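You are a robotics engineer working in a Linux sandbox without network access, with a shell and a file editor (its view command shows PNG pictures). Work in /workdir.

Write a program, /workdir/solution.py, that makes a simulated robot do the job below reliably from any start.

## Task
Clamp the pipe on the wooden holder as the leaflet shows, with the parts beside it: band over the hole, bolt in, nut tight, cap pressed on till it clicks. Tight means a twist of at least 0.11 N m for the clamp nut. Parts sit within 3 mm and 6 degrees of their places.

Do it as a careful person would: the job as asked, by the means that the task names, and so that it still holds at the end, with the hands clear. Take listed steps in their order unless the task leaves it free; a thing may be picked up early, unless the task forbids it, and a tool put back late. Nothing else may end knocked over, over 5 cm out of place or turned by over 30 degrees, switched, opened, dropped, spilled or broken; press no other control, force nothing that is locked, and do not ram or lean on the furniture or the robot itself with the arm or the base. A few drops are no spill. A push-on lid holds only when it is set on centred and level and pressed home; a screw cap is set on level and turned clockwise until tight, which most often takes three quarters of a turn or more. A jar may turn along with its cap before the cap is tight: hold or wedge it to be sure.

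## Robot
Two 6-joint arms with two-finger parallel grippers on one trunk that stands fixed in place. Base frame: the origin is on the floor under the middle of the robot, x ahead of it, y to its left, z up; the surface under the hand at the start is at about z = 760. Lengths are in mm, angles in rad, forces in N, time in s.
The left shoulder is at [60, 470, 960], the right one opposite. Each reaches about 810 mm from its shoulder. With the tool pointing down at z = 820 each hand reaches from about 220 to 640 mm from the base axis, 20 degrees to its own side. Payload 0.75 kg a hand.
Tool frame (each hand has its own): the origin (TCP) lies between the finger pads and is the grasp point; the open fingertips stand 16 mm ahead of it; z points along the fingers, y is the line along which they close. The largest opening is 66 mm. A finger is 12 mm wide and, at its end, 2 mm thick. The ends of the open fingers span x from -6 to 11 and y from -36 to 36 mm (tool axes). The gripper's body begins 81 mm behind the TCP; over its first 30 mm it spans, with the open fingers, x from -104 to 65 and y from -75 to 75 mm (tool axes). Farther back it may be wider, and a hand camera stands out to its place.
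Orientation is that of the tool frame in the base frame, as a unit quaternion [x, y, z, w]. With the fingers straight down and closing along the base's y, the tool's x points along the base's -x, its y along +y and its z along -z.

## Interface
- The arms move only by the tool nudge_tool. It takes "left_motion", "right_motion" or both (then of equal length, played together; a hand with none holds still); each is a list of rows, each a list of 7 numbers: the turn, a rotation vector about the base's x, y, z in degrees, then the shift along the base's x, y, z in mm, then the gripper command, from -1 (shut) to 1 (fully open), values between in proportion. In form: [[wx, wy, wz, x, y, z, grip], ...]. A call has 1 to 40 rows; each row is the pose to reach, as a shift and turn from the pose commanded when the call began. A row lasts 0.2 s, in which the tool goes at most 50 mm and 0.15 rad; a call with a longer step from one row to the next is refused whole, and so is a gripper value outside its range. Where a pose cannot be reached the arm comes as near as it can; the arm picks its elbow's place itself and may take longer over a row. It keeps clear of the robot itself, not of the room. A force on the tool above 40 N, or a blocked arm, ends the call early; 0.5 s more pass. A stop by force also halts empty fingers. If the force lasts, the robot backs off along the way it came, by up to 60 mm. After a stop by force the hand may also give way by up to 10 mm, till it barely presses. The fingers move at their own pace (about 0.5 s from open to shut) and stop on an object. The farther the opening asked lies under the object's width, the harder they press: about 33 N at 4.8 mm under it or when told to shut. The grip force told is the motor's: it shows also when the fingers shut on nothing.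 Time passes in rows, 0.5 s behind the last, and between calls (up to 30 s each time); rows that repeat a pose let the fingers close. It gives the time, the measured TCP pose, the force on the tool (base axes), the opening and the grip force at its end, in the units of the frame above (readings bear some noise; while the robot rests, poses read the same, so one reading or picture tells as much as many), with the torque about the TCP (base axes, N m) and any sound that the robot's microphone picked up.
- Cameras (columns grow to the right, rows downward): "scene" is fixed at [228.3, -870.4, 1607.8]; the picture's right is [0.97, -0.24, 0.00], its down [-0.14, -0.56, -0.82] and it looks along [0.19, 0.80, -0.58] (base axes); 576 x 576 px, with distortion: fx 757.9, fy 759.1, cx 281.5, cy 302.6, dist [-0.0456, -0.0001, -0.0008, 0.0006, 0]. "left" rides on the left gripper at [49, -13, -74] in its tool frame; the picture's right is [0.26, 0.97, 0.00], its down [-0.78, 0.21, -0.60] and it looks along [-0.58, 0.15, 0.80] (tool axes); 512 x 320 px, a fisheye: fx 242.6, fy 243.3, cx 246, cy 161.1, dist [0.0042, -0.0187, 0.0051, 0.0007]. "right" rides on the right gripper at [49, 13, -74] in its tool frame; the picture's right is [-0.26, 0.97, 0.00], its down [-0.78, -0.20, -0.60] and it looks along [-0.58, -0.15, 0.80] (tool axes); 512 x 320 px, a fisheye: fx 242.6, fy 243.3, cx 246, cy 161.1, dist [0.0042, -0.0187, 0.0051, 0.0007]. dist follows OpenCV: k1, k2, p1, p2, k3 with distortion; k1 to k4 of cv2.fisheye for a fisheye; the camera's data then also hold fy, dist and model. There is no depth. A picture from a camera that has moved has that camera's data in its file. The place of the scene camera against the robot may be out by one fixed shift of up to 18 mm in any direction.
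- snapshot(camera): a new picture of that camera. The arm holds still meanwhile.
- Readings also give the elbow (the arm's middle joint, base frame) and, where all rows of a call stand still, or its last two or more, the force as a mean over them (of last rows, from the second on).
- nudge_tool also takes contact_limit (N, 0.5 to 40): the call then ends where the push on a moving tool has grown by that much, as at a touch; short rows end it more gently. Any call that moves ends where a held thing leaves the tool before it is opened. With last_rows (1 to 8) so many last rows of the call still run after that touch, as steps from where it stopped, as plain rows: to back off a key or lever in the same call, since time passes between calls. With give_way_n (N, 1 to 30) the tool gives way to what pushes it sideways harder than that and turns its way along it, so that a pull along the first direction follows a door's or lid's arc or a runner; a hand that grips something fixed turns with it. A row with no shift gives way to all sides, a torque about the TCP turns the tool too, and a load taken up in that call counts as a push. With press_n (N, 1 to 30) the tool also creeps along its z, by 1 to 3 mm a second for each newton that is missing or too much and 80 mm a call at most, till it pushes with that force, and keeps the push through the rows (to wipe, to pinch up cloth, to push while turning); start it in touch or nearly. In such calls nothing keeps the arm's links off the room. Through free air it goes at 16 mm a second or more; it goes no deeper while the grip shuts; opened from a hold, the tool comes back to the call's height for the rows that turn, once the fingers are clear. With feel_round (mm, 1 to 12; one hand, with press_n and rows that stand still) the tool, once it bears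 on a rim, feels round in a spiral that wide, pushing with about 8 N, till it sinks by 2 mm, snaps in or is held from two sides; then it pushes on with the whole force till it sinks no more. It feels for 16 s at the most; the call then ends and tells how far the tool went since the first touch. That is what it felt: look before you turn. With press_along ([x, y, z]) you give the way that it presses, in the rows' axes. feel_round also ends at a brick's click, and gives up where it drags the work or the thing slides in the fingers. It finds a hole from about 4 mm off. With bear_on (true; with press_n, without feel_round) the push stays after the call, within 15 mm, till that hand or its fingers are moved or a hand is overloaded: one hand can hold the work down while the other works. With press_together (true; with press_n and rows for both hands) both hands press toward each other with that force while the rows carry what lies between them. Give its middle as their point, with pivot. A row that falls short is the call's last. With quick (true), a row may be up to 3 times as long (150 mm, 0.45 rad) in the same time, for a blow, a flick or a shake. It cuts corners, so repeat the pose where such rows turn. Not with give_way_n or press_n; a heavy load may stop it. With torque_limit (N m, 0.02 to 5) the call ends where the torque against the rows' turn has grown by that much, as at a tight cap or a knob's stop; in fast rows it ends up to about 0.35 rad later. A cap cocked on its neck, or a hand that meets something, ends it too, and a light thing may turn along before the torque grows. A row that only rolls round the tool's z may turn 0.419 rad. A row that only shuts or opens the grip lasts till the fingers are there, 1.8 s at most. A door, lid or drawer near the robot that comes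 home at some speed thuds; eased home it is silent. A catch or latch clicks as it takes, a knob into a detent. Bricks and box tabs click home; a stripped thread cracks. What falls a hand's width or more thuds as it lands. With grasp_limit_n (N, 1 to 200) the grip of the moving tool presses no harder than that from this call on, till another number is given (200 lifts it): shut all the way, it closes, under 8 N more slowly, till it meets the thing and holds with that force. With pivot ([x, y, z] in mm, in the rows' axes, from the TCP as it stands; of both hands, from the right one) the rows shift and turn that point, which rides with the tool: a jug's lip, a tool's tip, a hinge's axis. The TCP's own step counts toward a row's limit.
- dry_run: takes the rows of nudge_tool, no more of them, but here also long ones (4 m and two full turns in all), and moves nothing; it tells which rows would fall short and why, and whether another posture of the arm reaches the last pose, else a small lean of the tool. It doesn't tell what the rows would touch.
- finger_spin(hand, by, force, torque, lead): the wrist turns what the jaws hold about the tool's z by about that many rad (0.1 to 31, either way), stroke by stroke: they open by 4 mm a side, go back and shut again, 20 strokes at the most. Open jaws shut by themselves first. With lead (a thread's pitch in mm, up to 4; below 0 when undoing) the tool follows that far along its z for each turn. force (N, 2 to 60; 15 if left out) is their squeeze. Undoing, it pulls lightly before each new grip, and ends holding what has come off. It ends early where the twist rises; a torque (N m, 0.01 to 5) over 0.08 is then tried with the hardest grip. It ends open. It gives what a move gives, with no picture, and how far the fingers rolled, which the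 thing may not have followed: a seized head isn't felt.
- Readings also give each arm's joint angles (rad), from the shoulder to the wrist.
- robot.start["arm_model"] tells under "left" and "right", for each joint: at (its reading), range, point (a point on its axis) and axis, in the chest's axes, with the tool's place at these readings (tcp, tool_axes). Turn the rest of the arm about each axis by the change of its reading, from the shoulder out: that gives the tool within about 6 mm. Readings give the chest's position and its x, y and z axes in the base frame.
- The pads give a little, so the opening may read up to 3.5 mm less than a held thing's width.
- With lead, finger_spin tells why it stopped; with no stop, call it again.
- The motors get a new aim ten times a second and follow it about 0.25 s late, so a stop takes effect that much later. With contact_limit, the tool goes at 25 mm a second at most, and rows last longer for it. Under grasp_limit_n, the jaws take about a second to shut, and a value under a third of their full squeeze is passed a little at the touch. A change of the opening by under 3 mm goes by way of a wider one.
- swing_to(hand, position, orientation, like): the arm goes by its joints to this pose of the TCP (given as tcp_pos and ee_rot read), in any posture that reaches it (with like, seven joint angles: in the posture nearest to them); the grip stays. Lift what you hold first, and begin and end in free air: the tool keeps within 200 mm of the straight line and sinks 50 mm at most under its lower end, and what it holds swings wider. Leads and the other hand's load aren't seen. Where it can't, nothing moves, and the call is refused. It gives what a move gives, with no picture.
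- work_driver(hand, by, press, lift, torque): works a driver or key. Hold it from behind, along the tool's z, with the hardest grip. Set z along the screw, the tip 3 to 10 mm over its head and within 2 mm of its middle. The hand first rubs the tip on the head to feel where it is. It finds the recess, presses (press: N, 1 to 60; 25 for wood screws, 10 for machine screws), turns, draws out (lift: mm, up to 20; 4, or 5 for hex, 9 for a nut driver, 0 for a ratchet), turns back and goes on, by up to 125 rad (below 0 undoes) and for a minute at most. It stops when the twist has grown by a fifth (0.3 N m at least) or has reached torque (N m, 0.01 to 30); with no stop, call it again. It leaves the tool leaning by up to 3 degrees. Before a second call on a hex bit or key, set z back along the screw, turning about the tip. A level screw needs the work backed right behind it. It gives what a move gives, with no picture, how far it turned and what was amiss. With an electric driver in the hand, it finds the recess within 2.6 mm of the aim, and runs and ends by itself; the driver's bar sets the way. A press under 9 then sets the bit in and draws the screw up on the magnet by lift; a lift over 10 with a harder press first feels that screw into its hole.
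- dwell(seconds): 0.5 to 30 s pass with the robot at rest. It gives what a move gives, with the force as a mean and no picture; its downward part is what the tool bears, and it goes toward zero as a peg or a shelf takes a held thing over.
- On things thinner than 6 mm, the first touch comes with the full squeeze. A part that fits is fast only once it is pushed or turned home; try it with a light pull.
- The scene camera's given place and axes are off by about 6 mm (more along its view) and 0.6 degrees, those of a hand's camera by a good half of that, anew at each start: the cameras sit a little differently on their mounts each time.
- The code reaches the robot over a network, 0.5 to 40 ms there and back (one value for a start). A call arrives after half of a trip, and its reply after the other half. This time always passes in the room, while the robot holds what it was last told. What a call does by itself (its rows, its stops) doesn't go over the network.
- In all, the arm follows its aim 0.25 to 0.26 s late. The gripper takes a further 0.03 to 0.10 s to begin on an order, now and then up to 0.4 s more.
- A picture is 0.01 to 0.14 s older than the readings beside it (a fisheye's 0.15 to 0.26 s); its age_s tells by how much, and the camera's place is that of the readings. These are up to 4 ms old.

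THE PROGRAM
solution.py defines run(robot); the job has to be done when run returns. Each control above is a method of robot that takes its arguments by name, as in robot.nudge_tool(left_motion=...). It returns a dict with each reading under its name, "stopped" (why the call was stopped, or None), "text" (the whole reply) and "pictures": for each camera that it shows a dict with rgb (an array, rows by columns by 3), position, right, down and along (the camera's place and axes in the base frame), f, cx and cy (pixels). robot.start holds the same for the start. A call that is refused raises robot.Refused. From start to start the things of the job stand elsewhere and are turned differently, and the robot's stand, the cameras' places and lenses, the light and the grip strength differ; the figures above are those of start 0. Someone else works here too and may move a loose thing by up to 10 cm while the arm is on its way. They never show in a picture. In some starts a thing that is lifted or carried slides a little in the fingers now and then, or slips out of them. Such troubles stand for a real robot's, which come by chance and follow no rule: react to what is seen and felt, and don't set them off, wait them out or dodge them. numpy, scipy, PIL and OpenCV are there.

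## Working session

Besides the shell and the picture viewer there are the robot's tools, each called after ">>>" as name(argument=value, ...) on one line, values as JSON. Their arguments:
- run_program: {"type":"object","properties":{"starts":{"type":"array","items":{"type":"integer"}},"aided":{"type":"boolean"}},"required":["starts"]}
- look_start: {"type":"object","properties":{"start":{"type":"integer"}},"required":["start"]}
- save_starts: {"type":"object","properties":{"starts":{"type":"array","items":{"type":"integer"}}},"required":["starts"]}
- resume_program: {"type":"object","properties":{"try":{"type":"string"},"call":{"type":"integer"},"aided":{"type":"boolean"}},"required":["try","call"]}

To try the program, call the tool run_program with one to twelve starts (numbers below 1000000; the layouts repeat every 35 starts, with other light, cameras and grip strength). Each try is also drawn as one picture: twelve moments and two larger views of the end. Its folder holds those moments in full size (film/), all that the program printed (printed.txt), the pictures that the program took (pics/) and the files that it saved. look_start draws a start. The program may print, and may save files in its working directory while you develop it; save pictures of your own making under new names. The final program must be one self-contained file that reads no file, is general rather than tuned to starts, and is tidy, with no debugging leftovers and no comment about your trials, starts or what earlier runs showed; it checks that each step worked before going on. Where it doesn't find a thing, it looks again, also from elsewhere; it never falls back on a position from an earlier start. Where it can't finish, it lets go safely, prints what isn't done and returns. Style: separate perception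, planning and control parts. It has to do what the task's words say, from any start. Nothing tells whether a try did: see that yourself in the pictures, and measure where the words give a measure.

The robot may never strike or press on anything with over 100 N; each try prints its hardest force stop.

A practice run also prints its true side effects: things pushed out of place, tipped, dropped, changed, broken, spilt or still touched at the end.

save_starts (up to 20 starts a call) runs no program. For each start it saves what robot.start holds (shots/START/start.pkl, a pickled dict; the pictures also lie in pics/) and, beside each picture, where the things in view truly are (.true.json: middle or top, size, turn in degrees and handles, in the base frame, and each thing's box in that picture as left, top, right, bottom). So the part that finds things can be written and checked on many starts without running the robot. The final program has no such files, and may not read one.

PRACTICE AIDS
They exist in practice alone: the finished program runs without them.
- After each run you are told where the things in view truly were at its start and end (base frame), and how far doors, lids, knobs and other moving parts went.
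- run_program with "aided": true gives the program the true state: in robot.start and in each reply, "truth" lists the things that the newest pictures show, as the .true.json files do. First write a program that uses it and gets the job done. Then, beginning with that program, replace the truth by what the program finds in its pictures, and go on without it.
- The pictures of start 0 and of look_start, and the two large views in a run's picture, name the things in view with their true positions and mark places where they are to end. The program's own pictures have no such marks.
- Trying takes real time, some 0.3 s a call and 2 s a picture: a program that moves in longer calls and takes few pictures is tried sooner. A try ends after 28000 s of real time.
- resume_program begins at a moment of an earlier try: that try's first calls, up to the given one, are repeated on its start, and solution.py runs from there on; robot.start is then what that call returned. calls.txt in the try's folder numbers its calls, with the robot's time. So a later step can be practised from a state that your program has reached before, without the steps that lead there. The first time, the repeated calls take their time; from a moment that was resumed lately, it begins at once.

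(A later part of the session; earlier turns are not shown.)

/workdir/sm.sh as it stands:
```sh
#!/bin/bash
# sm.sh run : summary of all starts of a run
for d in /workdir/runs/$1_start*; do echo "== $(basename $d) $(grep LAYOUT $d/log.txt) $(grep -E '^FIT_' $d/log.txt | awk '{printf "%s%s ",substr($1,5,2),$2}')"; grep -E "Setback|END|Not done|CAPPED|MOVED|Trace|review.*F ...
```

>>> run_program(starts=[123,135,116,107,109,110,111,117,129,130], aided=true)

```text
start 123: the program ran to its end; ended at 768 s after 495 calls; force stops 1, the hardest at 40 N; side effects: qc nut is still touched; picture: runs/029_start123/film.png
truly, at the start (base frame, mm): steel band clamp middle [499.0, -80.0, 773.0], turned -83.0 degrees; short carriage bolt middle [349.0, -6.0, 775.0], turned 117.0 degrees; clamp nut middle [306.0, 113.0, 764.0], turned -154.0 degrees; white end cap middle [324.0, -121.0, 773.0], turned -113.0 degrees; tall socket middle [378.0, 126.0, 792.0], turned -72.0 degrees; clamp leaflet middle [629.0, 31.0, 854.0], turned -90.0 degrees
truly, at the end (base frame, mm): steel band clamp middle [450.0, 109.0, 810.0], turned -91.0 degrees; short carriage bolt middle [432.0, 109.0, 814.0], turned 172.0 degrees; clamp nut middle [432.0, 109.0, 823.0], turned 174.0 degrees; white end cap middle [324.0, -121.0, 773.0], turned -113.0 degrees; tall socket middle [378.0, 126.0, 792.0], turned -72.0 degrees; clamp leaflet middle [629.0, 31.0, 854.0], turned -90.0 degrees
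truly, parts that move: spare repair clamp sprung half turns from 0 (shut) to 60 (open) degrees: 16.4 at the start, 16.4 to 16.4 on the way, 16.4 at the end; hose connector release collar slides from 0 (shut) to 4 (open) mm: -0 at the start, -0 to -0 on the way, -0 at the end

start 135: the program ran to its end; ended at 725 s after 491 calls; force stops 0; side effects: qc nut is still touched; picture: runs/029_start135/film.png
truly, at the start (base frame, mm): steel band clamp middle [568.0, -110.0, 773.0], turned -126.0 degrees; short carriage bolt middle [407.0, 152.0, 775.0], turned 91.0 degrees; clamp nut middle [356.0, 50.0, 764.0], turned 28.0 degrees; white end cap middle [440.0, -123.0, 773.0], turned 93.0 degrees; tall socket middle [394.0, 250.0, 792.0], turned -85.0 degrees; clamp leaflet middle [668.0, 157.0, 854.0], turned -102.0 degrees
truly, at the end (base frame, mm): steel band clamp middle [500.0, 109.0, 810.0], turned -91.0 degrees; short carriage bolt middle [482.0, 109.0, 814.0], turned 82.0 degrees; clamp nut middle [482.0, 109.0, 822.0], turned 55.0 degrees; white end cap middle [440.0, -123.0, 773.0], turned 93.0 degrees; tall socket middle [394.0, 250.0, 792.0], turned -85.0 degrees; clamp leaflet middle [668.0, 157.0, 854.0], turned -102.0 degrees
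truly, parts that move: spare repair clamp sprung half turns from 0 (shut) to 60 (open) degrees: 16.4 at the start, 16.4 to 16.4 on the way, 16.4 at the end; blue bleed cock turns from 0 (shut) to 90 (open) degrees: 0 at the start, 0 to 0 on the way, 0 at the end

start 116: the program ran to its end; ended at 712 s after 492 calls; force stops 0; side effects: qc nut is still touched; picture: runs/029_start116/film.png
truly, at the start (base frame, mm): steel band clamp middle [471.0, 38.0, 773.0], turned -128.0 degrees; short carriage bolt middle [358.0, 150.0, 775.0], turned -4.0 degrees; clamp nut middle [429.0, 122.0, 764.0], turned 89.0 degrees; white end cap middle [368.0, -101.0, 773.0], turned -91.0 degrees; tall socket middle [444.0, 256.0, 792.0], turned -112.0 degrees; spare repair clamp sprung half middle [426.0, -481.0, 990.0], turned to 16.4 degrees (shut 0.0, open 60.0); spare repair clamp middle [420.0, -482.0, 965.0], turned -80.0 degrees
truly, at the end (base frame, mm): steel band clamp middle [500.0, 209.0, 810.0], turned -91.0 degrees; short carriage bolt middle [482.0, 210.0, 814.0], turned -8.0 degrees; clamp nut middle [482.0, 210.0, 823.0], turned 50.0 degrees; white end cap middle [368.0, -101.0, 773.0], turned -91.0 degrees; tall socket middle [444.0, 256.0, 792.0], turned -112.0 degrees; clamp leaflet middle [679.0, 332.0, 854.0], turned -91.0 degrees
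truly, parts that move: spare repair clamp sprung half turns from 0 (shut) to 60 (open) degrees: 16.4 at the start, 16.4 to 16.4 on the way, 16.4 at the end; top tool cabinet drawer slides from 0 (shut) to 375 (open) mm: 0 at the start, 0 to 0 on the way, 0 at the end; hose connector release collar slides from 0 (shut) to 4 (open) mm: -0 at the start, -0 to -0 on the way, -0 at the end; red supply valve lever turns from 0 (shut) to 90 (open) degrees: 0 at the start, 0 to 0 on the way, 0 at the end

start 107: the program ran to its end; ended at 1120 s after 803 calls; force stops 0; side effects: none; picture: runs/029_start107/film.png
truly, at the start (base frame, mm): steel band clamp middle [517.0, -202.0, 773.0], turned -128.0 degrees; short carriage bolt middle [435.0, -69.0, 775.0], turned 64.0 degrees; clamp nut middle [357.0, -28.0, 764.0], turned -120.0 degrees; white end cap middle [369.0, -178.0, 773.0], turned -124.0 degrees; tall socket middle [382.0, 36.0, 792.0], turned -97.0 degrees; spare repair clamp sprung half middle [426.0, -681.0, 990.0], turned to 16.4 degrees (shut 0.0, open 60.0); spare repair clamp middle [420.0, -682.0, 965.0], turned -80.0 degrees; clamp leaflet middle [676.0, 50.0, 854.0], turned -99.0 degrees; steel parts dish middle [620.0, -690.0, 981.0], turned -90.0 degrees
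truly, at the end (base frame, mm): steel band clamp middle [500.0, 10.0, 810.0], turned -90.0 degrees; short carriage bolt middle [482.0, 10.0, 813.0], turned 85.0 degrees; clamp nut middle [482.0, 10.0, 821.0], turned -96.0 degrees; white end cap middle [516.0, -64.0, 810.0], turned 0.0 degrees; spare repair clamp sprung half middle [426.0, -681.0, 990.0], turned to 16.4 degrees (shut 0.0, open 60.0); spare repair clamp middle [420.0, -682.0, 965.0], turned -80.0 degrees; tall socket middle [382.0, 36.0, 792.0], turned -97.0 degrees
truly, parts that move: spare repair clamp sprung half turns from 0 (shut) to 60 (open) degrees: 16.4 at the start, 16.4 to 16.4 on the way, 16.4 at the end

start 109: the program ran to its end; ended at 836 s after 470 calls; force stops 0; side effects: none; picture: runs/029_start109/film.png
truly, at the start (base frame, mm): steel band clamp middle [592.0, -29.0, 773.0], turned -84.0 degrees; short carriage bolt middle [436.0, 192.0, 775.0], turned 98.0 degrees; clamp nut middle [488.0, 262.0, 764.0], turned 39.0 degrees; white end cap middle [515.0, -24.0, 773.0], turned 130.0 degrees; 3/8 inch hex nut middle [438.0, -594.0, 968.0], turned 120.0 degrees; carriage bolt middle [440.0, -597.0, 968.0], turned 120.0 degrees; small 7/16 inch socket middle [550.0, -630.0, 974.0], turned -90.0 degrees; sanding block middle [430.0, -810.0, 975.0], turned -82.0 degrees; large 3/4 inch socket middle [550.0, -690.0, 974.0], turned -50.0 degrees; spare repair clamp sprung half middle [476.0, -481.0, 990.0], turned to 16.4 degrees (shut 0.0, open 60.0); top tool cabinet drawer middle [456.0, -720.0, 872.0], slid to 0.0 (shut 0.0, open 375.0); spare repair clamp middle [470.0, -482.0, 965.0], turned -80.0 degrees; second tool cabinet drawer middle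 [456.0, -720.0, 779.0], slid to 0.0 (shut 0.0, open 375.0); tall socket middle [449.0, 315.0, 792.0], turned -108.0 degrees; marker pen middle [420.0, -950.0, 969.0], turned -20.0 degrees; torch middle [580.0, -880.0, 982.0], turned -105.0 degrees
truly, at the end (base frame, mm): steel band clamp middle [550.0, 210.0, 810.0], turned -90.0 degrees; short carriage bolt middle [532.0, 210.0, 813.0], turned 84.0 degrees; clamp nut middle [532.0, 210.0, 821.0], turned -9.0 degrees; white end cap middle [566.0, 136.0, 810.0], turned 0.0 degrees; spare repair clamp sprung half middle [476.0, -481.0, 990.0], turned to 16.4 degrees (shut 0.0, open 60.0); spare repair clamp middle [470.0, -482.0, 965.0], turned -80.0 degrees; tall socket middle [449.0, 315.0, 792.0], turned -108.0 degrees; carriage bolt middle [440.0, -597.0, 968.0], turned 120.0 degrees; small 7/16 inch socket middle [550.0, -630.0, 974.0], turned -90.0 degrees; steel parts dish middle [670.0, -490.0, 981.0], turned -90.0 degrees
truly, parts that move: spare repair clamp sprung half turns from 0 (shut) to 60 (open) degrees: 16.4 at the start, 16.4 to 16.4 on the way, 16.4 at the end; top tool cabinet drawer slides from 0 (shut) to 375 (open) mm: 0 at the start, 0 to 0 on the way, 0 at the end; second tool cabinet drawer slides from 0 (shut) to 375 (open) mm: 0 at the start, 0 to 0 on the way, 0 at the end; hose connector release collar slides from 0 (shut) to 4 (open) mm: -0 at the start, -0 to -0 on the way, -0 at the end; red supply valve lever turns from 0 (shut) to 90 (open) degrees: 0 at the start, 0 to 0 on the way, 0 at the end

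start 110: the program ran to its end; ended at 923 s after 623 calls; force stops 0; side effects: none; picture: runs/029_start110/film.png
truly, at the start (base frame, mm): steel band clamp middle [486.0, -145.0, 773.0], turned -110.0 degrees; short carriage bolt middle [389.0, -84.0, 775.0], turned 154.0 degrees; clamp nut middle [299.0, -135.0, 764.0], turned -53.0 degrees; white end cap middle [417.0, -271.0, 773.0], turned 161.0 degrees; tall socket middle [385.0, -18.0, 792.0], turned -80.0 degrees; clamp leaflet middle [633.0, -19.0, 854.0], turned -91.0 degrees; spare repair clamp sprung half middle [376.0, -681.0, 990.0], turned to 16.4 degrees (shut 0.0, open 60.0); spare repair clamp middle [370.0, -682.0, 965.0], turned -80.0 degrees
truly, at the end (base frame, mm): steel band clamp middle [450.0, 9.0, 810.0], turned -90.0 degrees; short carriage bolt middle [432.0, 9.0, 813.0], turned 84.0 degrees; clamp nut middle [432.0, 9.0, 821.0], turned -158.0 degrees; white end cap middle [466.0, -64.0, 810.0], turned 180.0 degrees; spare repair clamp sprung half middle [376.0, -681.0, 990.0], turned to 16.4 degrees (shut 0.0, open 60.0); spare repair clamp middle [370.0, -682.0, 965.0], turned -80.0 degrees; tall socket middle [385.0, -18.0, 792.0], turned -80.0 degrees
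truly, parts that move: spare repair clamp sprung half turns from 0 (shut) to 60 (open) degrees: 16.4 at the start, 16.4 to 16.4 on the way, 16.4 at the end

start 111: the program ran to its end; ended at 764 s after 419 calls; force stops 1, the hardest at 40 N; side effects: none; picture: runs/029_start111/film.png
truly, at the start (base frame, mm): steel band clamp middle [569.0, -204.0, 773.0], turned -89.0 degrees; short carriage bolt middle [396.0, -206.0, 775.0], turned 85.0 degrees; clamp nut middle [393.0, 32.0, 764.0], turned -132.0 degrees; white end cap middle [474.0, -239.0, 773.0], turned 20.0 degrees; tall socket middle [356.0, -14.0, 792.0], turned -106.0 degrees; spare repair clamp sprung half middle [376.0, -731.0, 990.0], turned to 16.4 degrees (shut 0.0, open 60.0); spare repair clamp middle [370.0, -732.0, 965.0], turned -80.0 degrees; clamp leaflet middle [614.0, 88.0, 854.0], turned -81.0 degrees; steel parts dish middle [570.0, -740.0, 981.0], turned -90.0 degrees
truly, at the end (base frame, mm): steel band clamp middle [450.0, -41.0, 810.0], turned -90.0 degrees; short carriage bolt middle [432.0, -41.0, 813.0], turned 83.0 degrees; clamp nut middle [432.0, -41.0, 821.0], turned 158.0 degrees; white end cap middle [466.0, -114.0, 810.0], turned -180.0 degrees; tall socket middle [356.0, -14.0, 792.0], turned -106.0 degrees; spare repair clamp sprung half middle [376.0, -731.0, 990.0], turned to 16.4 degrees (shut 0.0, open 60.0); spare repair clamp middle [370.0, -732.0, 965.0], turned -80.0 degrees
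truly, parts that move: spare repair clamp sprung half turns from 0 (shut) to 60 (open) degrees: 16.4 at the start, 16.4 to 16.4 on the way, 16.4 at the end; red supply valve lever turns from 0 (shut) to 90 (open) degrees: 0 at the start, 0 to 0 on the way, 0 at the end; hose connector release collar slides from 0 (shut) to 4 (open) mm: -0 at the start, -0 to -0 on the way, -0 at the end; blue bleed cock turns from 0 (shut) to 90 (open) degrees: 0 at the start, 0 to 0 on the way, 0 at the end

start 117: the program ran to its end; ended at 865 s after 521 calls; force stops 0; side effects: none; picture: runs/029_start117/film.png
truly, at the start (base frame, mm): steel band clamp middle [453.0, -127.0, 773.0], turned -118.0 degrees; short carriage bolt middle [363.0, -140.0, 775.0], turned 133.0 degrees; clamp nut middle [392.0, -3.0, 764.0], turned -109.0 degrees; white end cap middle [504.0, -221.0, 773.0], turned 3.0 degrees; tall socket middle [394.0, 65.0, 792.0], turned -120.0 degrees; clamp leaflet middle [681.0, 60.0, 854.0], turned -88.0 degrees
truly, at the end (base frame, mm): steel band clamp middle [500.0, 61.0, 810.0], turned -90.0 degrees; short carriage bolt middle [482.0, 61.0, 813.0], turned 83.0 degrees; clamp nut middle [482.0, 61.0, 821.0], turned -95.0 degrees; white end cap middle [516.0, -14.0, 810.0], turned 180.0 degrees; spare repair clamp sprung half middle [426.0, -631.0, 990.0], turned to 16.4 degrees (shut 0.0, open 60.0); spare repair clamp middle [420.0, -632.0, 965.0], turned -80.0 degrees; tall socket middle [394.0, 65.0, 792.0], turned -120.0 degrees; carriage bolt middle [389.0, -747.0, 968.0], turned 120.0 degrees
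truly, parts that move: spare repair clamp sprung half turns from 0 (shut) to 60 (open) degrees: 16.4 at the start, 16.4 to 16.4 on the way, 16.4 at the end; blue bleed cock turns from 0 (shut) to 90 (open) degrees: 0 at the start, 0 to 0 on the way, 0 at the end

start 129: the program ran to its end; ended at 778 s after 418 calls; force stops 0; side effects: none; picture: runs/029_start129/film.png
truly, at the start (base frame, mm): steel band clamp middle [585.0, -77.0, 773.0], turned -67.0 degrees; short carriage bolt middle [417.0, -63.0, 775.0], turned -40.0 degrees; clamp nut middle [400.0, 31.0, 764.0], turned 145.0 degrees; white end cap middle [399.0, -121.0, 773.0], turned -81.0 degrees; tall socket middle [404.0, 246.0, 792.0], turned -105.0 degrees; clamp leaflet middle [683.0, 159.0, 854.0], turned -68.0 degrees; spare repair clamp sprung half middle [426.0, -581.0, 990.0], turned to 16.4 degrees (shut 0.0, open 60.0); spare repair clamp middle [420.0, -582.0, 965.0], turned -80.0 degrees
truly, at the end (base frame, mm): steel band clamp middle [500.0, 110.0, 810.0], turned -90.0 degrees; short carriage bolt middle [482.0, 110.0, 813.0], turned -7.0 degrees; clamp nut middle [482.0, 110.0, 821.0], turned 113.0 degrees; white end cap middle [516.0, 36.0, 810.0], turned 180.0 degrees; tall socket middle [404.0, 246.0, 792.0], turned -105.0 degrees; spare repair clamp sprung half middle [426.0, -581.0, 990.0], turned to 16.4 degrees (shut 0.0, open 60.0); spare repair clamp middle [420.0, -582.0, 965.0], turned -80.0 degrees; carriage bolt middle [389.0, -697.0, 968.0], turned 120.0 degrees; steel parts dish middle [620.0, -590.0, 981.0], turned -90.0 degrees
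truly, parts that move: spare repair clamp sprung half turns from 0 (shut) to 60 (open) degrees: 16.4 at the start, 16.4 to 16.4 on the way, 16.4 at the end; red supply valve lever turns from 0 (shut) to 90 (open) degrees: 0 at the start, 0 to 0 on the way, 0 at the end; blue bleed cock turns from 0 (shut) to 90 (open) degrees: 0 at the start, 0 to 0 on the way, 0 at the end

start 130: the program ran to its end; ended at 980 s after 548 calls; force stops 0; side effects: none; picture: runs/029_start130/film.png
truly, at the start (base frame, mm): steel band clamp middle [617.0, -82.0, 773.0], turned -95.0 degrees; short carriage bolt middle [433.0, 43.0, 775.0], turned -49.0 degrees; clamp nut middle [419.0, 207.0, 764.0], turned 74.0 degrees; white end cap middle [430.0, -40.0, 773.0], turned 104.0 degrees; tall socket middle [459.0, 220.0, 792.0], turned -104.0 degrees
truly, at the end (base frame, mm): steel band clamp middle [550.0, 159.0, 810.0], turned -90.0 degrees; short carriage bolt middle [532.0, 159.0, 813.0], turned -7.0 degrees; clamp nut middle [532.0, 159.0, 821.0], turned 172.0 degrees; white end cap middle [566.0, 86.0, 810.0], turned 0.0 degrees; spare repair clamp sprung half middle [476.0, -531.0, 990.0], turned to 16.4 degrees (shut 0.0, open 60.0); spare repair clamp middle [470.0, -532.0, 965.0], turned -80.0 degrees; tall socket middle [459.0, 220.0, 792.0], turned -104.0 degrees; carriage bolt middle [440.0, -647.0, 968.0], turned 120.0 degrees; 3/8 inch hex nut middle [438.0, -644.0, 968.0], turned 120.0 degrees; steel parts dish middle [670.0, -540.0, 981.0], turned -90.0 degrees; small 7/16 inch socket middle [550.0, -680.0, 974.0], turned -90.0 degrees
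truly, parts that move: spare repair clamp sprung half turns from 0 (shut) to 60 (open) degrees: 16.4 at the start, 16.4 to 16.4 on the way, 16.4 at the end; blue bleed cock turns from 0 (shut) to 90 (open) degrees: 0 at the start, 0 to 0 on the way, 0 at the end
```

```bash
cd /workdir && ls && ./sm.sh 029 2>&1 | cut -c1-220 | head -80; grep TRUE runs/029_start*/log.txt | cut -c1-200 | head -120
```

```text
__pycache__
build.py
dev.py
drops.json
holder_true.json
hooks.py
leaflet_true.json
lib0.py
lint.py
mont.py
pics
py
runs
shots
show.py
sm.sh
solution.py
src
start0
tl.sh
tmp
vis0.py
x1.py
x2.py
x3.py
x4.py
x5.py
x6.py
x7.py
x8.py
x9.py
== 029_start107 LAYOUT 2 [517.3, 9.700000000000003] BA#30 BO#99 NU#180 NU#643 NU#685 CA#757 
Setback: the fingers slipped off the nut.
Setback: the fingers slipped off the nut.
END calls 803 wall 1263 cpu 50 mem 190 {'nudge_tool': (604, 1057), 'snapshot': (199, 158)}
== 029_start109 LAYOUT 4 [567.3, 209.7] BA#54 BO#139 NU#225 CA#400 
END calls 470 wall 1011 cpu 34 mem 222 {'nudge_tool': (318, 849), 'snapshot': (152, 129)}
== 029_start110 LAYOUT 5 [467.29999999999995, 9.700000000000003] BA#53 BO#91 NU#169 CA#578 
END calls 623 wall 1096 cpu 42 mem 208 {'nudge_tool': (439, 902), 'snapshot': (184, 152)}
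== 029_start111 LAYOUT 6 [467.29999999999995, -40.3] BA#29 BO#75 NU#150 NU#309 CA#378 
  #297 nudge_tool: stopped in row 7 (right hand): the force on the tool passed its limit at 40 N (the readings
Setback: the fingers slipped off the nut.
END calls 419 wall 895 cpu 35 mem 192 {'nudge_tool': (283, 742), 'snapshot': (136, 119)}
== 029_start116 LAYOUT 11 [517.3, 209.7] BA#57 BO#102 NU#213 
CAPPED
END calls 492 wall 924 cpu 28 mem 225 {'nudge_tool': (309, 734), 'snapshot': (183, 162)}
== 029_start117 LAYOUT 12 [517.3, 59.7] BA#30 BO#99 NU#211 NU#380 CA#480 
Setback: the fingers slipped off the nut.
  #380 review {'band': np.True_, 'bolt': np.True_, 'nut': np.False_}
  #480 review {'band': np.True_, 'bolt': np.True_, 'nut': np.False_}
END calls 521 wall 1038 cpu 38 mem 191 {'nudge_tool': (368, 864), 'snapshot': (153, 136)}
== 029_start123 LAYOUT 18 [467.29999999999995, 109.7] BA#78 BA#118 BO#151 NU#228 
  #107 nudge_tool: stopped in row 6 (right hand): the force on the tool passed its limit at 40 N (the readings
Setback: the band ran into something.
CAPPED
END calls 495 wall 946 cpu 31 mem 248 {'nudge_tool': (308, 762), 'snapshot': (187, 152)}
== 029_start129 LAYOUT 24 [517.3, 109.7] BA#51 BO#121 NU#226 CA#373 
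END calls 418 wall 929 cpu 32 mem 225 {'nudge_tool': (276, 781), 'snapshot': (142, 117)}
== 029_start130 LAYOUT 25 [567.3, 159.7] BA#32 BA#58 BA#125 BO#193 NU#290 CA#477 
Setback: the band slipped out of the fingers.
  #58 review {'band': np.False_}
Setback: the band slipped out of the fingers.
  #125 review {'band': np.False_}
END calls 548 wall 1109 cpu 39 mem 191 {'nudge_tool': (384, 937), 'snapshot': (164, 133)}
== 029_start135 LAYOUT 30 [517.3, 109.7] BA#55 BO#131 NU#211 
CAPPED
END calls 491 wall 900 cpu 30 mem 229 {'nudge_tool': (308, 719), 'snapshot': (183, 152)}
runs/029_start107/log.txt:  #620 TRUE pre nut -97.0 bolt 83.0 rel 180.0 q5 25.4 M 0.39
runs/029_start107/log.txt:  #728 TRUE pre nut -94.0 bolt 85.0 rel 181.0 q5 21.3 M 0.35
runs/029_start107/log.txt:  #738 TRUE post nut -96.0 bolt 85.0 rel 179.0 q5 22.0 M 0.34
runs/029_start107/log.txt:  #742 TRUE released nut -95.0 bolt 85.0 rel 180.0 q5 22.5 M -0.14
runs/029_start107/log.txt:TRUE_UP  #742 t1164
runs/029_start109/log.txt:  #380 TRUE pre nut -10.0 bolt 83.0 rel 267.0 q5 17.1 M 0.33
runs/029_start109/log.txt:  #386 TRUE post nut -9.0 bolt 84.0 rel 267.0 q5 13.1 M -0.17
runs/029_start109/log.txt:  #390 TRUE released nut -9.0 bolt 84.0 rel 267.0 q5 12.8 M -0.11
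runs/029_start109/log.txt:TRUE_UP  #390 t873
runs/029_start110/log.txt:  #559 TRUE pre nut -158.0 bolt 83.0 rel 119.0 q5 1.5 M 0.35
runs/029_start110/log.txt:  #565 TRUE post nut -157.0 bolt 84.0 rel 119.0 q5 -3.0 M -0.20
runs/029_start110/log.txt:  #569 TRUE released nut -158.0 bolt 84.0 rel 118.0 q5 -3.5 M -0.09
runs/029_start110/log.txt:TRUE_UP  #569 t1015
runs/029_start111/log.txt:  #359 TRUE pre nut 157.0 bolt 83.0 rel 74.0 q5 -14.3 M 0.33
runs/029_start111/log.txt:  #365 TRUE post nut 158.0 bolt 83.0 rel 75.0 q5 -18.4 M -0.14
runs/029_start111/log.txt:  #369 TRUE released nut 158.0 bolt 83.0 rel 75.0 q5 -18.6 M -0.11
runs/029_start111/log.txt:TRUE_UP  #369 t807
runs/029_start116/log.txt:  #349 TRUE pre nut 50.0 bolt -6.0 rel 56.0 q5 10.2 M 0.39
runs/029_start116/log.txt:  #355 TRUE post nut 52.0 bolt -5.0 rel 57.0 q5 6.1 M -0.13
runs/029_start116/log.txt:  #359 TRUE released nut 51.0 bolt -6.0 rel 57.0 q5 5.9 M -0.00
runs/029_start116/log.txt:  #362 TRUE back nut 52.0 bolt -5.0 rel 57.0 q5 5.3 M -0.09
runs/029_start116/log.txt:  #364 TRUE back nut 52.0 bolt -5.0 rel 57.0 q5 4.5 M -0.31
runs/029_start116/log.txt:  #366 TRUE back nut 52.0 bolt -5.0 rel 57.0 q5 3.8 M -0.31
runs/029_start116/log.txt:  #368 TRUE back nut 53.0 bolt -5.0 rel 58.0 q5 2.6 M -0.34
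runs/029_start116/log.txt:  #370 TRUE back nut 54.0 bolt -5.0 rel 59.0 q5 2.0 M -0.28
runs/029_start116/log.txt:  #372 TRUE back nut 55.0 bolt -5.0 rel 60.0 q5 0.8 M -0.28
runs/029_start116/log.txt:  #374 TRUE back nut 56.0 bolt -5.0 rel 61.0 q5 -0.5 M -0.26
runs/029_start116/log.txt:  #376 TRUE back nut 57.0 bolt -5.0 rel 62.0 q5 -1.3 M -0.24
runs/029_start116/log.txt:  #378 TRUE back nut 58.0 bolt -5.0 rel 63.0 q5 -2.3 M -0.24
runs/029_start116/log.txt:  #380 TRUE back nut 59.0 bolt -5.0 rel 64.0 q5 -3.4 M -0.25
runs/029_start116/log.txt:  #382 TRUE back nut 60.0 bolt -5.0 rel 65.0 q5 -4.5 M -0.20
runs/029_start116/log.txt:  #384 TRUE back nut 61.0 bolt -5.0 rel 66.0 q5 -5.5 M -0.23
runs/029_start116/log.txt:  #386 TRUE back nut 62.0 bolt -5.0 rel 67.0 q5 -6.3 M -0.20
runs/029_start116/log.txt:  #388 TRUE back nut 63.0 bolt -5.0 rel 68.0 q5 -7.5 M -0.18
runs/029_start116/log.txt:  #390 TRUE back nut 65.0 bolt -5.0 rel 70.0 q5 -9.1 M -0.15
runs/029_start116/log.txt:  #392 TRUE back nut 65.0 bolt -5.0 rel 70.0 q5 -9.6 M -0.20
runs/029_start116/log.txt:  #394 TRUE back nut 66.0 bolt -5.0 rel 71.0 q5 -10.6 M -0.17
runs/029_start116/log.txt:  #396 TRUE back nut 68.0 bolt -5.0 rel 73.0 q5 -12.5 M -0.17
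runs/029_start116/log.txt:  #398 TRUE back nut 71.0 bolt -5.0 rel 76.0 q5 -15.0 M -0.09
runs/029_start116/log.txt:  #400 TRUE back nut 72.0 bolt -5.0 rel 77.0 q5 -16.7 M -0.11
runs/029_start116/log.txt:  #402 TRUE back nut 75.0 bolt -5.0 rel 80.0 q5 -18.7 M -0.11
runs/029_start116/log.txt:  #404 TRUE back nut 77.0 bolt -4.0 rel 81.0 q5 -20.8 M -0.13
runs/029_start116/log.txt:  #406 TRUE back nut 79.0 bolt -4.0 rel 83.0 q5 -23.3 M -0.10
runs/029_start116/log.txt:  #408 TRUE back nut 81.0 bolt -4.0 rel 85.0 q5 -24.7 M -0.16
runs/029_start116/log.txt:  #410 TRUE back nut 83.0 bolt -4.0 rel 87.0 q5 -26.7 M -0.12
runs/029_start116/log.txt:  #412 TRUE back nut 85.0 bolt -4.0 rel 89.0 q5 -29.1 M -0.07
runs/029_start116/log.txt:  #414 TRUE fwd nut 85.0 bolt -4.0 rel 89.0 q5 -28.8 M 0.08
runs/029_start116/log.txt:  #416 TRUE fwd nut 84.0 bolt -4.0 rel 88.0 q5 -27.7 M 0.09
runs/029_start116/log.txt:  #418 TRUE fwd nut 83.0 bolt -5.0 rel 88.0 q5 -27.0 M 0.16
runs/029_start116/log.txt:  #420 TRUE fwd nut 82.0 bolt -5.0 rel 87.0 q5 -25.7 M 0.07
runs/029_start116/log.txt:  #422 TRUE fwd nut 81.0 bolt -5.0 rel 86.0 q5 -24.9 M 0.11
runs/029_start116/log.txt:  #424 TRUE fwd nut 80.0 bolt -6.0 rel 86.0 q5 -23.5 M 0.09
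runs/029_start116/log.txt:  #426 TRUE fwd nut 79.0 bolt -6.0 rel 85.0 q5 -23.0 M 0.11
runs/029_start116/log.txt:  #428 TRUE fwd nut 78.0 bolt -6.0 rel 84.0 q5 -21.5 M 0.07
runs/029_start116/log.txt:  #430 TRUE fwd nut 77.0 bolt -6.0 rel 83.0 q5 -20.9 M 0.11
runs/029_start116/log.txt:  #432 TRUE fwd nut 76.0 bolt -6.0 rel 82.0 q5 -19.4 M 0.07
runs/029_start116/log.txt:  #434 TRUE fwd nut 75.0 bolt -6.0 rel 81.0 q5 -19.0 M 0.11
runs/029_start116/log.txt:  #436 TRUE fwd nut 74.0 bolt -6.0 rel 80.0 q5 -17.8 M 0.11
runs/029_start116/log.txt:  #438 TRUE fwd nut 73.0 bolt -6.0 rel 79.0 q5 -16.8 M 0.11
runs/029_start116/log.txt:  #440 TRUE fwd nut 72.0 bolt -6.0 rel 78.0 q5 -15.6 M 0.10
runs/029_start116/log.txt:  #442 TRUE fwd nut 71.0 bolt -7.0 rel 78.0 q5 -15.0 M 0.15
runs/029_start116/log.txt:  #444 TRUE fwd nut 70.0 bolt -7.0 rel 77.0 q5 -14.0 M 0.12
runs/029_start116/log.txt:  #446 TRUE fwd nut 69.0 bolt -7.0 rel 76.0 q5 -12.6 M 0.10
runs/029_start116/log.txt:  #448 TRUE fwd nut 69.0 bolt -7.0 rel 76.0 q5 -12.1 M 0.12
runs/029_start116/log.txt:  #450 TRUE fwd nut 68.0 bolt -7.0 rel 75.0 q5 -10.7 M 0.13
runs/029_start116/log.txt:  #452 TRUE fwd nut 66.0 bolt -7.0 rel 73.0 q5 -9.7 M 0.15
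runs/029_start116/log.txt:  #454 TRUE fwd nut 66.0 bolt -7.0 rel 73.0 q5 -8.6 M 0.16
runs/029_start116/log.txt:  #456 TRUE fwd nut 65.0 bolt -7.0 rel 72.0 q5 -7.8 M 0.16
runs/029_start116/log.txt:  #458 TRUE fwd nut 64.0 bolt -7.0 rel 71.0 q5 -6.7 M 0.18
runs/029_start116/log.txt:  #460 TRUE fwd nut 63.0 bolt -7.0 rel 70.0 q5 -5.9 M 0.17
runs/029_start116/log.txt:  #462 TRUE fwd nut 62.0 bolt -7.0 rel 69.0 q5 -5.0 M 0.17
runs/029_start116/log.txt:  #464 TRUE fwd nut 61.0 bolt -7.0 rel 68.0 q5 -3.9 M 0.17
runs/029_start116/log.txt:  #466 TRUE fwd nut 61.0 bolt -7.0 rel 68.0 q5 -3.1 M 0.22
runs/029_start116/log.txt:  #468 TRUE fwd nut 60.0 bolt -7.0 rel 67.0 q5 -2.0 M 0.21
runs/029_start116/log.txt:  #470 TRUE fwd nut 59.0 bolt -7.0 rel 66.0 q5 -1.2 M 0.19
runs/029_start116/log.txt:  #472 TRUE fwd nut 58.0 bolt -7.0 rel 65.0 q5 0.3 M 0.23
runs/029_start116/log.txt:  #474 TRUE fwd nut 57.0 bolt -7.0 rel 64.0 q5 1.1 M 0.29
runs/029_start116/log.txt:  #476 TRUE fwd nut 56.0 bolt -7.0 rel 63.0 q5 1.8 M 0.24
runs/029_start116/log.txt:  #478 TRUE fwd nut 56.0 bolt -7.0 rel 63.0 q5 3.0 M 0.24
runs/029_start116/log.txt:  #480 TRUE fwd nut 55.0 bolt -7.0 rel 62.0 q5 3.9 M 0.27
runs/029_start116/log.txt:  #482 TRUE fwd nut 54.0 bolt -7.0 rel 61.0 q5 5.3 M 0.32
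runs/029_start116/log.txt:  #484 TRUE fwd nut 53.0 bolt -7.0 rel 60.0 q5 6.1 M 0.31
runs/029_start116/log.txt:  #486 TRUE fwd nut 52.0 bolt -8.0 rel 60.0 q5 7.1 M 0.31
runs/029_start116/log.txt:  #488 TRUE fwd nut 52.0 bolt -8.0 rel 60.0 q5 7.8 M 0.27
runs/029_start116/log.txt:  #490 TRUE fwd nut 51.0 bolt -8.0 rel 59.0 q5 9.2 M 0.33
runs/029_start116/log.txt:  #492 TRUE fwd nut 50.0 bolt -8.0 rel 58.0 q5 9.9 M 0.36
runs/029_start117/log.txt:  #422 TRUE pre nut -96.0 bolt 83.0 rel 181.0 q5 24.7 M 0.33
runs/029_start117/log.txt:  #430 TRUE post nut -95.0 bolt 83.0 rel 182.0 q5 22.2 M 0.35
runs/029_start117/log.txt:  #434 TRUE released nut -95.0 bolt 84.0 rel 181.0 q5 22.5 M -0.10
runs/029_start117/log.txt:TRUE_UP  #434 t909
runs/029_start123/log.txt:  #352 TRUE pre nut 172.0 bolt 173.0 rel 359.0 q5 -8.1 M 0.33
runs/029_start123/log.txt:  #358 TRUE post nut 172.0 bolt 173.0 rel 359.0 q5 -12.1 M -0.08
runs/029_start123/log.txt:  #362 TRUE released nut 172.0 bolt 173.0 rel 359.0 q5 -12.3 M -0.12
runs/029_start123/log.txt:  #373 TRUE back nut 172.0 bolt 174.0 rel 358.0 q5 -12.9 M -0.14
runs/029_start123/log.txt:  #375 TRUE back nut 173.0 bolt 174.0 rel 359.0 q5 -13.8 M -0.18
runs/029_start123/log.txt:  #377 TRUE back nut 173.0 bolt 174.0 rel 359.0 q5 -14.7 M -0.27
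runs/029_start123/log.txt:  #379 TRUE back nut 174.0 bolt 174.0 rel 0.0 q5 -15.7 M -0.22
runs/029_start123/log.txt:  #381 TRUE back nut 175.0 bolt 174.0 rel 1.0 q5 -16.7 M -0.27
runs/029_start123/log.txt:  #383 TRUE back nut 176.0 bolt 174.0 rel 2.0 q5 -17.7 M -0.27
runs/029_start123/log.txt:  #385 TRUE back nut 177.0 bolt 174.0 rel 3.0 q5 -18.7 M -0.23
runs/029_start123/log.txt:  #387 TRUE back nut 178.0 bolt 174.0 rel 4.0 q5 -19.8 M -0.27
runs/029_start123/log.txt:  #389 TRUE back nut 179.0 bolt 174.0 rel 5.0 q5 -20.8 M -0.18
runs/029_start123/log.txt:  #391 TRUE back nut -180.0 bolt 174.0 rel 6.0 q5 -21.9 M -0.23
runs/029_start123/log.txt:  #393 TRUE back nut -179.0 bolt 174.0 rel 7.0 q5 -23.0 M -0.20
runs/029_start123/log.txt:  #395 TRUE back nut -178.0 bolt 174.0 rel 8.0 q5 -24.2 M -0.19
runs/029_start123/log.txt:  #397 TRUE back nut -177.0 bolt 175.0 rel 8.0 q5 -24.9 M -0.17
runs/029_start123/log.txt:  #399 TRUE back nut -176.0 bolt 175.0 rel 9.0 q5 -26.2 M -0.19
runs/029_start123/log.txt:  #401 TRUE back nut -175.0 bolt 175.0 rel 10.0 q5 -27.0 M -0.18
runs/029_start123/log.txt:  #403 TRUE back nut -173.0 bolt 175.0 rel 12.0 q5 -28.3 M -0.17
runs/029_start123/log.txt:  #405 TRUE back nut -173.0 bolt 175.0 rel 12.0 q5 -28.9 M -0.12
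runs/029_start123/log.txt:  #407 TRUE back nut -171.0 bolt 175.0 rel 14.0 q5 -31.2 M -0.12
runs/029_start123/log.txt:  #409 TRUE back nut -169.0 bolt 175.0 rel 16.0 q5 -33.0 M -0.12
runs/029_start123/log.txt:  #411 TRUE back nut -167.0 bolt 175.0 rel 18.0 q5 -34.9 M -0.11
runs/029_start123/log.txt:  #413 TRUE back nut -164.0 bolt 175.0 rel 21.0 q5 -37.1 M -0.09
runs/029_start123/log.txt:  #415 TRUE back nut -162.0 bolt 175.0 rel 23.0 q5 -39.0 M -0.11
runs/029_start123/log.txt:  #417 TRUE back nut -160.0 bolt 175.0 rel 25.0 q5 -41.1 M -0.13
runs/029_start123/log.txt:  #419 TRUE back nut -158.0 bolt 176.0 rel 26.0 q5 -43.2 M -0.07
runs/029_start123/log.txt:  #421 TRUE back nut -156.0 bolt 176.0 rel 28.0 q5 -44.9 M -0.13
runs/029_start123/log.txt:  #423 TRUE back nut -154.0 bolt 179.0 rel 27.0 q5 -47.0 M -0.11
runs/029_start123/log.txt:  #425 TRUE fwd nut -154.0 bolt 179.0 rel 27.0 q5 -46.9 M 0.08
```

```bash
cd /workdir && diff -r src tmp/src_028; ls runs | tail -25
```

```text
diff -r src/m_spanner.py tmp/src_028/m_spanner.py
8d7
< NECK_PLAY = 6.5 * DEG   # how far the bolt can turn either way in the slot
114,124d112
<     def square_bolt(self):
<         """Tightening turns the bolt's neck askew in the slot, so nut and bolt are turned back as one.
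< 
<         Tells whether the nut is still tight: if the bolt does not go along easily, it is tightened again.
<         """
<         for k in range(5):
<             self.turn(-NECK_PLAY / 6, unwind=k == 0)
<             if self.arm.twist < -0.8 * TIGHT:
<                 return self.wrench()
<         return True
< 
147,148d134
<             if before and firm:
<                 firm = self.square_bolt()
027_start27
027_start31
027_start35
027_start38
027_start44
028_start100
028_start102
028_start103
028_start104
028_start83
028_start86
028_start91
028_start93
028_start96
028_start98
029_start107
029_start109
029_start110
029_start111
029_start116
029_start117
029_start123
029_start129
029_start130
029_start135
```

```bash
cd /workdir && grep TRUE runs/029_start123/log.txt | grep fwd | awk '{printf "%s/%s/%s(%s) ", $5,$7,$9,$13}'; echo; echo; grep TRUE runs/029_start135/log.txt | awk '{printf "%s %s/%s/%s(%s) ", $3,$5,$7,$9,$13}'; echo; cat src/m_spanner.py
```

```text
-154.0/179.0/27.0(0.08) -155.0/178.0/27.0(0.13) -156.0/177.0/27.0(0.07) -157.0/176.0/27.0(0.09) -158.0/175.0/27.0(0.09) -159.0/174.0/27.0(0.09) -160.0/174.0/26.0(0.13) -161.0/174.0/25.0(0.10) -162.0/174.0/24.0(0.10) -163.0/174.0/23.0(0.10) -164.0/174.0/22.0(0.13) -165.0/173.0/22.0(0.11) -166.0/173.0/21.0(0.13) -167.0/173.0/20.0(0.08) -167.0/173.0/20.0(0.15) -168.0/173.0/19.0(0.13) -170.0/173.0/17.0(0.16) -171.0/173.0/16.0(0.12) -172.0/173.0/15.0(0.12) -173.0/173.0/14.0(0.12) -173.0/173.0/14.0(0.14) -174.0/173.0/13.0(0.12) -176.0/173.0/11.0(0.16) -176.0/173.0/11.0(0.22) -177.0/173.0/10.0(0.17) -178.0/173.0/9.0(0.23) -179.0/173.0/8.0(0.19) 180.0/173.0/7.0(0.22) 179.0/173.0/6.0(0.25) 178.0/173.0/5.0(0.31) 177.0/173.0/4.0(0.27) 176.0/173.0/3.0(0.28) 175.0/173.0/2.0(0.24) 175.0/173.0/2.0(0.27) 174.0/173.0/1.0(0.31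) 174.0/172.0/2.0(0.36) 

pre 53.0/83.0/330.0(0.36) post 54.0/83.0/331.0(-0.10) released 54.0/84.0/330.0(-0.02) back 54.0/84.0/330.0(-0.16) back 55.0/84.0/331.0(-0.20) back 55.0/84.0/331.0(-0.26) back 55.0/84.0/331.0(-0.24) back 56.0/84.0/332.0(-0.24) back 57.0/84.0/333.0(-0.28) back 59.0/84.0/335.0(-0.21) back 60.0/85.0/335.0(-0.26) back 61.0/85.0/336.0(-0.24) back 62.0/85.0/337.0(-0.19) back 63.0/85.0/338.0(-0.18) back 65.0/85.0/340.0(-0.13) back 66.0/85.0/341.0(-0.14) back 67.0/85.0/342.0(-0.17) back 68.0/85.0/343.0(-0.14) back 69.0/85.0/344.0(-0.17) back 70.0/85.0/345.0(-0.14) back 72.0/85.0/347.0(-0.13) back 74.0/85.0/349.0(-0.12) back 77.0/85.0/352.0(-0.10) back 79.0/85.0/354.0(-0.13) back 81.0/86.0/355.0(-0.06) back 83.0/86.0/357.0(-0.14) back 85.0/88.0/357.0(-0.12) back 87.0/89.0/358.0(-0.09) back 89.0/91.0/358.0(-0.08) fwd 89.0/91.0/358.0(0.11) fwd 88.0/90.0/358.0(0.09) fwd 87.0/89.0/358.0(0.09) fwd 86.0/88.0/358.0(0.09) fwd 85.0/87.0/358.0(0.11) fwd 84.0/86.0/358.0(0.09) fwd 83.0/85.0/358.0(0.10) fwd 82.0/84.0/358.0(0.11) fwd 81.0/84.0/357.0(0.12) fwd 80.0/84.0/356.0(0.09) fwd 79.0/84.0/355.0(0.07) fwd 78.0/84.0/354.0(0.08) fwd 77.0/84.0/353.0(0.12) fwd 76.0/84.0/352.0(0.13) fwd 75.0/84.0/351.0(0.11) fwd 74.0/84.0/350.0(0.12) fwd 73.0/83.0/350.0(0.11) fwd 72.0/83.0/349.0(0.12) fwd 72.0/84.0/348.0(0.16) fwd 70.0/83.0/347.0(0.09) fwd 69.0/83.0/346.0(0.12) fwd 69.0/83.0/346.0(0.12) fwd 68.0/83.0/345.0(0.12) fwd 67.0/83.0/344.0(0.15) fwd 66.0/83.0/343.0(0.18) fwd 65.0/83.0/342.0(0.17) fwd 64.0/83.0/341.0(0.17) fwd 63.0/83.0/340.0(0.19) fwd 62.0/83.0/339.0(0.19) fwd 61.0/83.0/338.0(0.22) fwd 60.0/83.0/337.0(0.21) fwd 60.0/83.0/337.0(0.24) fwd 59.0/83.0/336.0(0.24) fwd 58.0/83.0/335.0(0.23) fwd 58.0/83.0/335.0(0.28) fwd 57.0/82.0/335.0(0.30) fwd 56.0/82.0/334.0(0.25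) fwd 55.0/82.0/333.0(0.26) fwd 55.0/82.0/333.0(0.35) 

# ======================================================================================
# Control: running the nut down with the fingers
# ======================================================================================

PITCH = 1.59
FLAT = np.pi / 3
NECK_PLAY = 6.5 * DEG   # how far the bolt can turn either way in the slot
NUT_GAP = 24.0   # the fingers clear the nut's corners, and still pass the band's tube
TIGHT = 0.25     # N m as read: the 0.11 asked for, the wrist's own friction, and a margin


class Spanner:
    """Turns the nut stroke by stroke with the wrist alone.

    The fingertips stay just over the lug. Bolt and band slide along with the nut, so it also serves
    as the handle by which they are kept in their places.
    """

    def __init__(self, work, height=THREAD_START):
        self.work, self.arm, self.belief, self.height = work, work.arm, work.belief, height
        self.pivot = NUT_PAD   # the point of the hand that lies on the nut's axis
        self.bearing = np.arctan2(*(self.belief.at('bolt')[:3, 3] - SHOULDERS[work.side])[1::-1])
        self.lean, self.sway = 0, 0.0
        while self.lean < 14 and solve(work.side, self.stance(0, self.bearing))[2] < 0.72:
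            self.lean += 2
        self.most_flats = 5 if self.lean < 3 else 3 if self.lean < 7 else 1
        if self.most_flats == 1:
            self.sway = 0.41 * np.tan(self.lean * DEG)

    def stance(self, over=0.0, heading=None):
        """The tool's pose for turning the nut. A hand that must lean far keeps its jaws level."""
        x, y, _ = self.belief.at('nut' if 'nut' in self.belief.mounted else 'bolt', 'holder')[:3, 3]
        z = NUT_SEAT + 5.5 + 0.5 * max(0, self.height - NUT_SEAT) + self.lean / 12 + over
        swing = wrap((heading_of(self.arm.tool) if heading is None else heading) - self.bearing)
        aside = np.tan(np.clip(swing, -SWING, SWING)) if self.sway else 0
        rot = turn(Z * self.bearing) @ turn((aside * X - Y) * self.lean * DEG) @ turn(Z * swing) @ DOWN
        return pose(apply(self.belief.at('holder'), (x, y, z)), rot) @ pose(-NUT_PAD)

    def book(self):
        """Keeps the other arm away from all that the hand sweeps."""
        self.work.hands.make_way(self.arm.side, self.stance(5, self.bearing) @ turns(8))

    @property
    def held(self):
        """The x and y on the holder of the nut that the fingers hold."""
        return apply(self.belief.at(self.arm.side, 'holder'), self.pivot)[:2]

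    def note_pivot(self):
        """The fingers centre the nut between them, but not along their width."""
        nut = self.belief.at('nut', self.arm.side)
        x = apply(nut, (0, 0, NUT_H / 2))[0]
        self.pivot = np.r_[np.clip(x, 0, 2 * NUT_PAD[0]), NUT_PAD[1:]]

    def feel_for_nut(self, flats=0):
        """Turns the open hand back for a stroke of so many flats; tells whether it closed on the nut."""
        arm = self.arm
        arm.settle(self.stance(), (2.2, 2.2, 2), NUT_PAD, 3)
        back = np.round(arm.q[5] / FLAT + min(flats / 2 + 0.1, 2.3))
        if back:
            arm.roll(-FLAT * back, NUT_PAD, sway=self.sway)
        for lower in (0, 1.5):
            goal = self.stance(-lower)
            if not arm.settle(goal, 1.3, NUT_PAD, 10) and np.linalg.norm(arm.miss(goal, NUT_PAD)[:3]) > 4:
                raise Trouble('the fingers did not get to the nut')
            if 11 < arm.set_gap(0, 3) < 17:
                self.note_pivot()
                return True
            arm.set_gap(NUT_GAP)
        return False

    def take_hold(self, flats=0):
        if not self.feel_for_nut(flats):
            raise Trouble('the fingers did not find the nut')

    def slide(self, place, within, **how):
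        """Slides the held nut to an x and y on the holder."""
        way = self.belief.at('holder')[:3, :2] @ (place - self.held)
        self.arm.shove(pose(way) @ self.arm.tool, (*within, np.inf), self.pivot, **how)

    def centre(self, nearly_down):
        """Keeps the bolt in the slot and the band over the hole.

        A push on the slot's end would tip the bolt or raise the lugs, until the nut holds both down.
        """
        x = self.held[0]
        if nearly_down:
            self.slide((max(x, BOLT_X + 0.3), 0), (1.0, 1.2), most=(3, 3, 0))
        elif roll_of(self.belief.at('band', 'holder')) > 5:
            self.slide((min(x, BOLT_X - 2.5), self.held[1]), (1.0, 3))
        else:
            self.slide((max(x, BOLT_X - 1.5), 0), (2.0, 4))

    def turn(self, angle, **options):
        """Turns the held nut; tells whether it went all the way."""
        before = self.arm.q[5]
        free = self.arm.roll(angle, self.pivot, sway=self.sway, **options)
        self.height -= PITCH * (self.arm.q[5] - before) / (1 + self.sway) / (2 * np.pi)
        if self.arm.gap < 11:
            raise Trouble('the fingers slipped off the nut')
        return free

    def wrench(self):
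        """Turns on by small steps, short of slipping over the corners; tells whether the nut stood the twist."""
        arm, gap, most = self.arm, self.arm.gap, 0.0
        for k in range(12):
            self.turn(1.6 * DEG, unwind=k == 0)
            most = max(most, arm.twist)
            giving = most > TIGHT and arm.twist < most - 0.04
            if most > TIGHT + 0.07 or giving or arm.gap > gap + 0.5 or arm.q[5] > 3.05:
                break
        return most > TIGHT

    def square_bolt(self):
        """Tightening turns the bolt's neck askew in the slot, so nut and bolt are turned back as one.

        Tells whether the nut is still tight: if the bolt does not go along easily, it is tightened again.
        """
        for k in range(5):
            self.turn(-NECK_PLAY / 6, unwind=k == 0)
            if self.arm.twist < -0.8 * TIGHT:
                return self.wrench()
        return True

    def release(self):
        """Opens the fingers, and sees where nut and band have got to."""
        eyes, x = self.work.eyes, self.held[0]
        self.arm.set_gap(NUT_GAP)
        from_above = self.work.look()[:1]
        eyes.bolt_in_slot(x)
        eyes.find_nut_on_bolt(from_above, [max(NUT_SEAT, self.height)], 0.15)

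    def tighten(self):
        """Runs the nut down till it stands the twist, and does so again in a fresh grip."""
        firm = False
        for _ in range(48 // self.most_flats + 10):
            free_flats = int((self.height - NUT_SEAT - 0.4) / (PITCH / 6))
            nearly_down = free_flats < 1
            flats = 0 if firm else min(2 if nearly_down else free_flats, self.most_flats)
            self.take_hold(flats)
            stiff = firm or self.height < NUT_SEAT - 1
            if not firm:
                self.centre(nearly_down)
                stiff |= not self.turn(flats * FLAT / 2 - self.arm.q[5],
                                       pace=0.06 if nearly_down else 0.13, torque_limit=0.1)
            before, firm = firm, stiff and self.wrench()
            if before and firm:
                firm = self.square_bolt()
            self.release()
            if before and firm:
                return
        raise Trouble('the nut did not get tight')

    def true_up(self):
        """Takes the tight nut as a handle, and leaves the band right over the hole."""
        for _ in range(4):
            y = np.mean([self.belief.at(name, 'holder')[1, 3] for name in ('band', 'nut')])
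            if abs(y) < 1.3:
                return
            self.take_hold()
            self.slide((self.held[0], 0), (3, 0.7))
            self.release()
```

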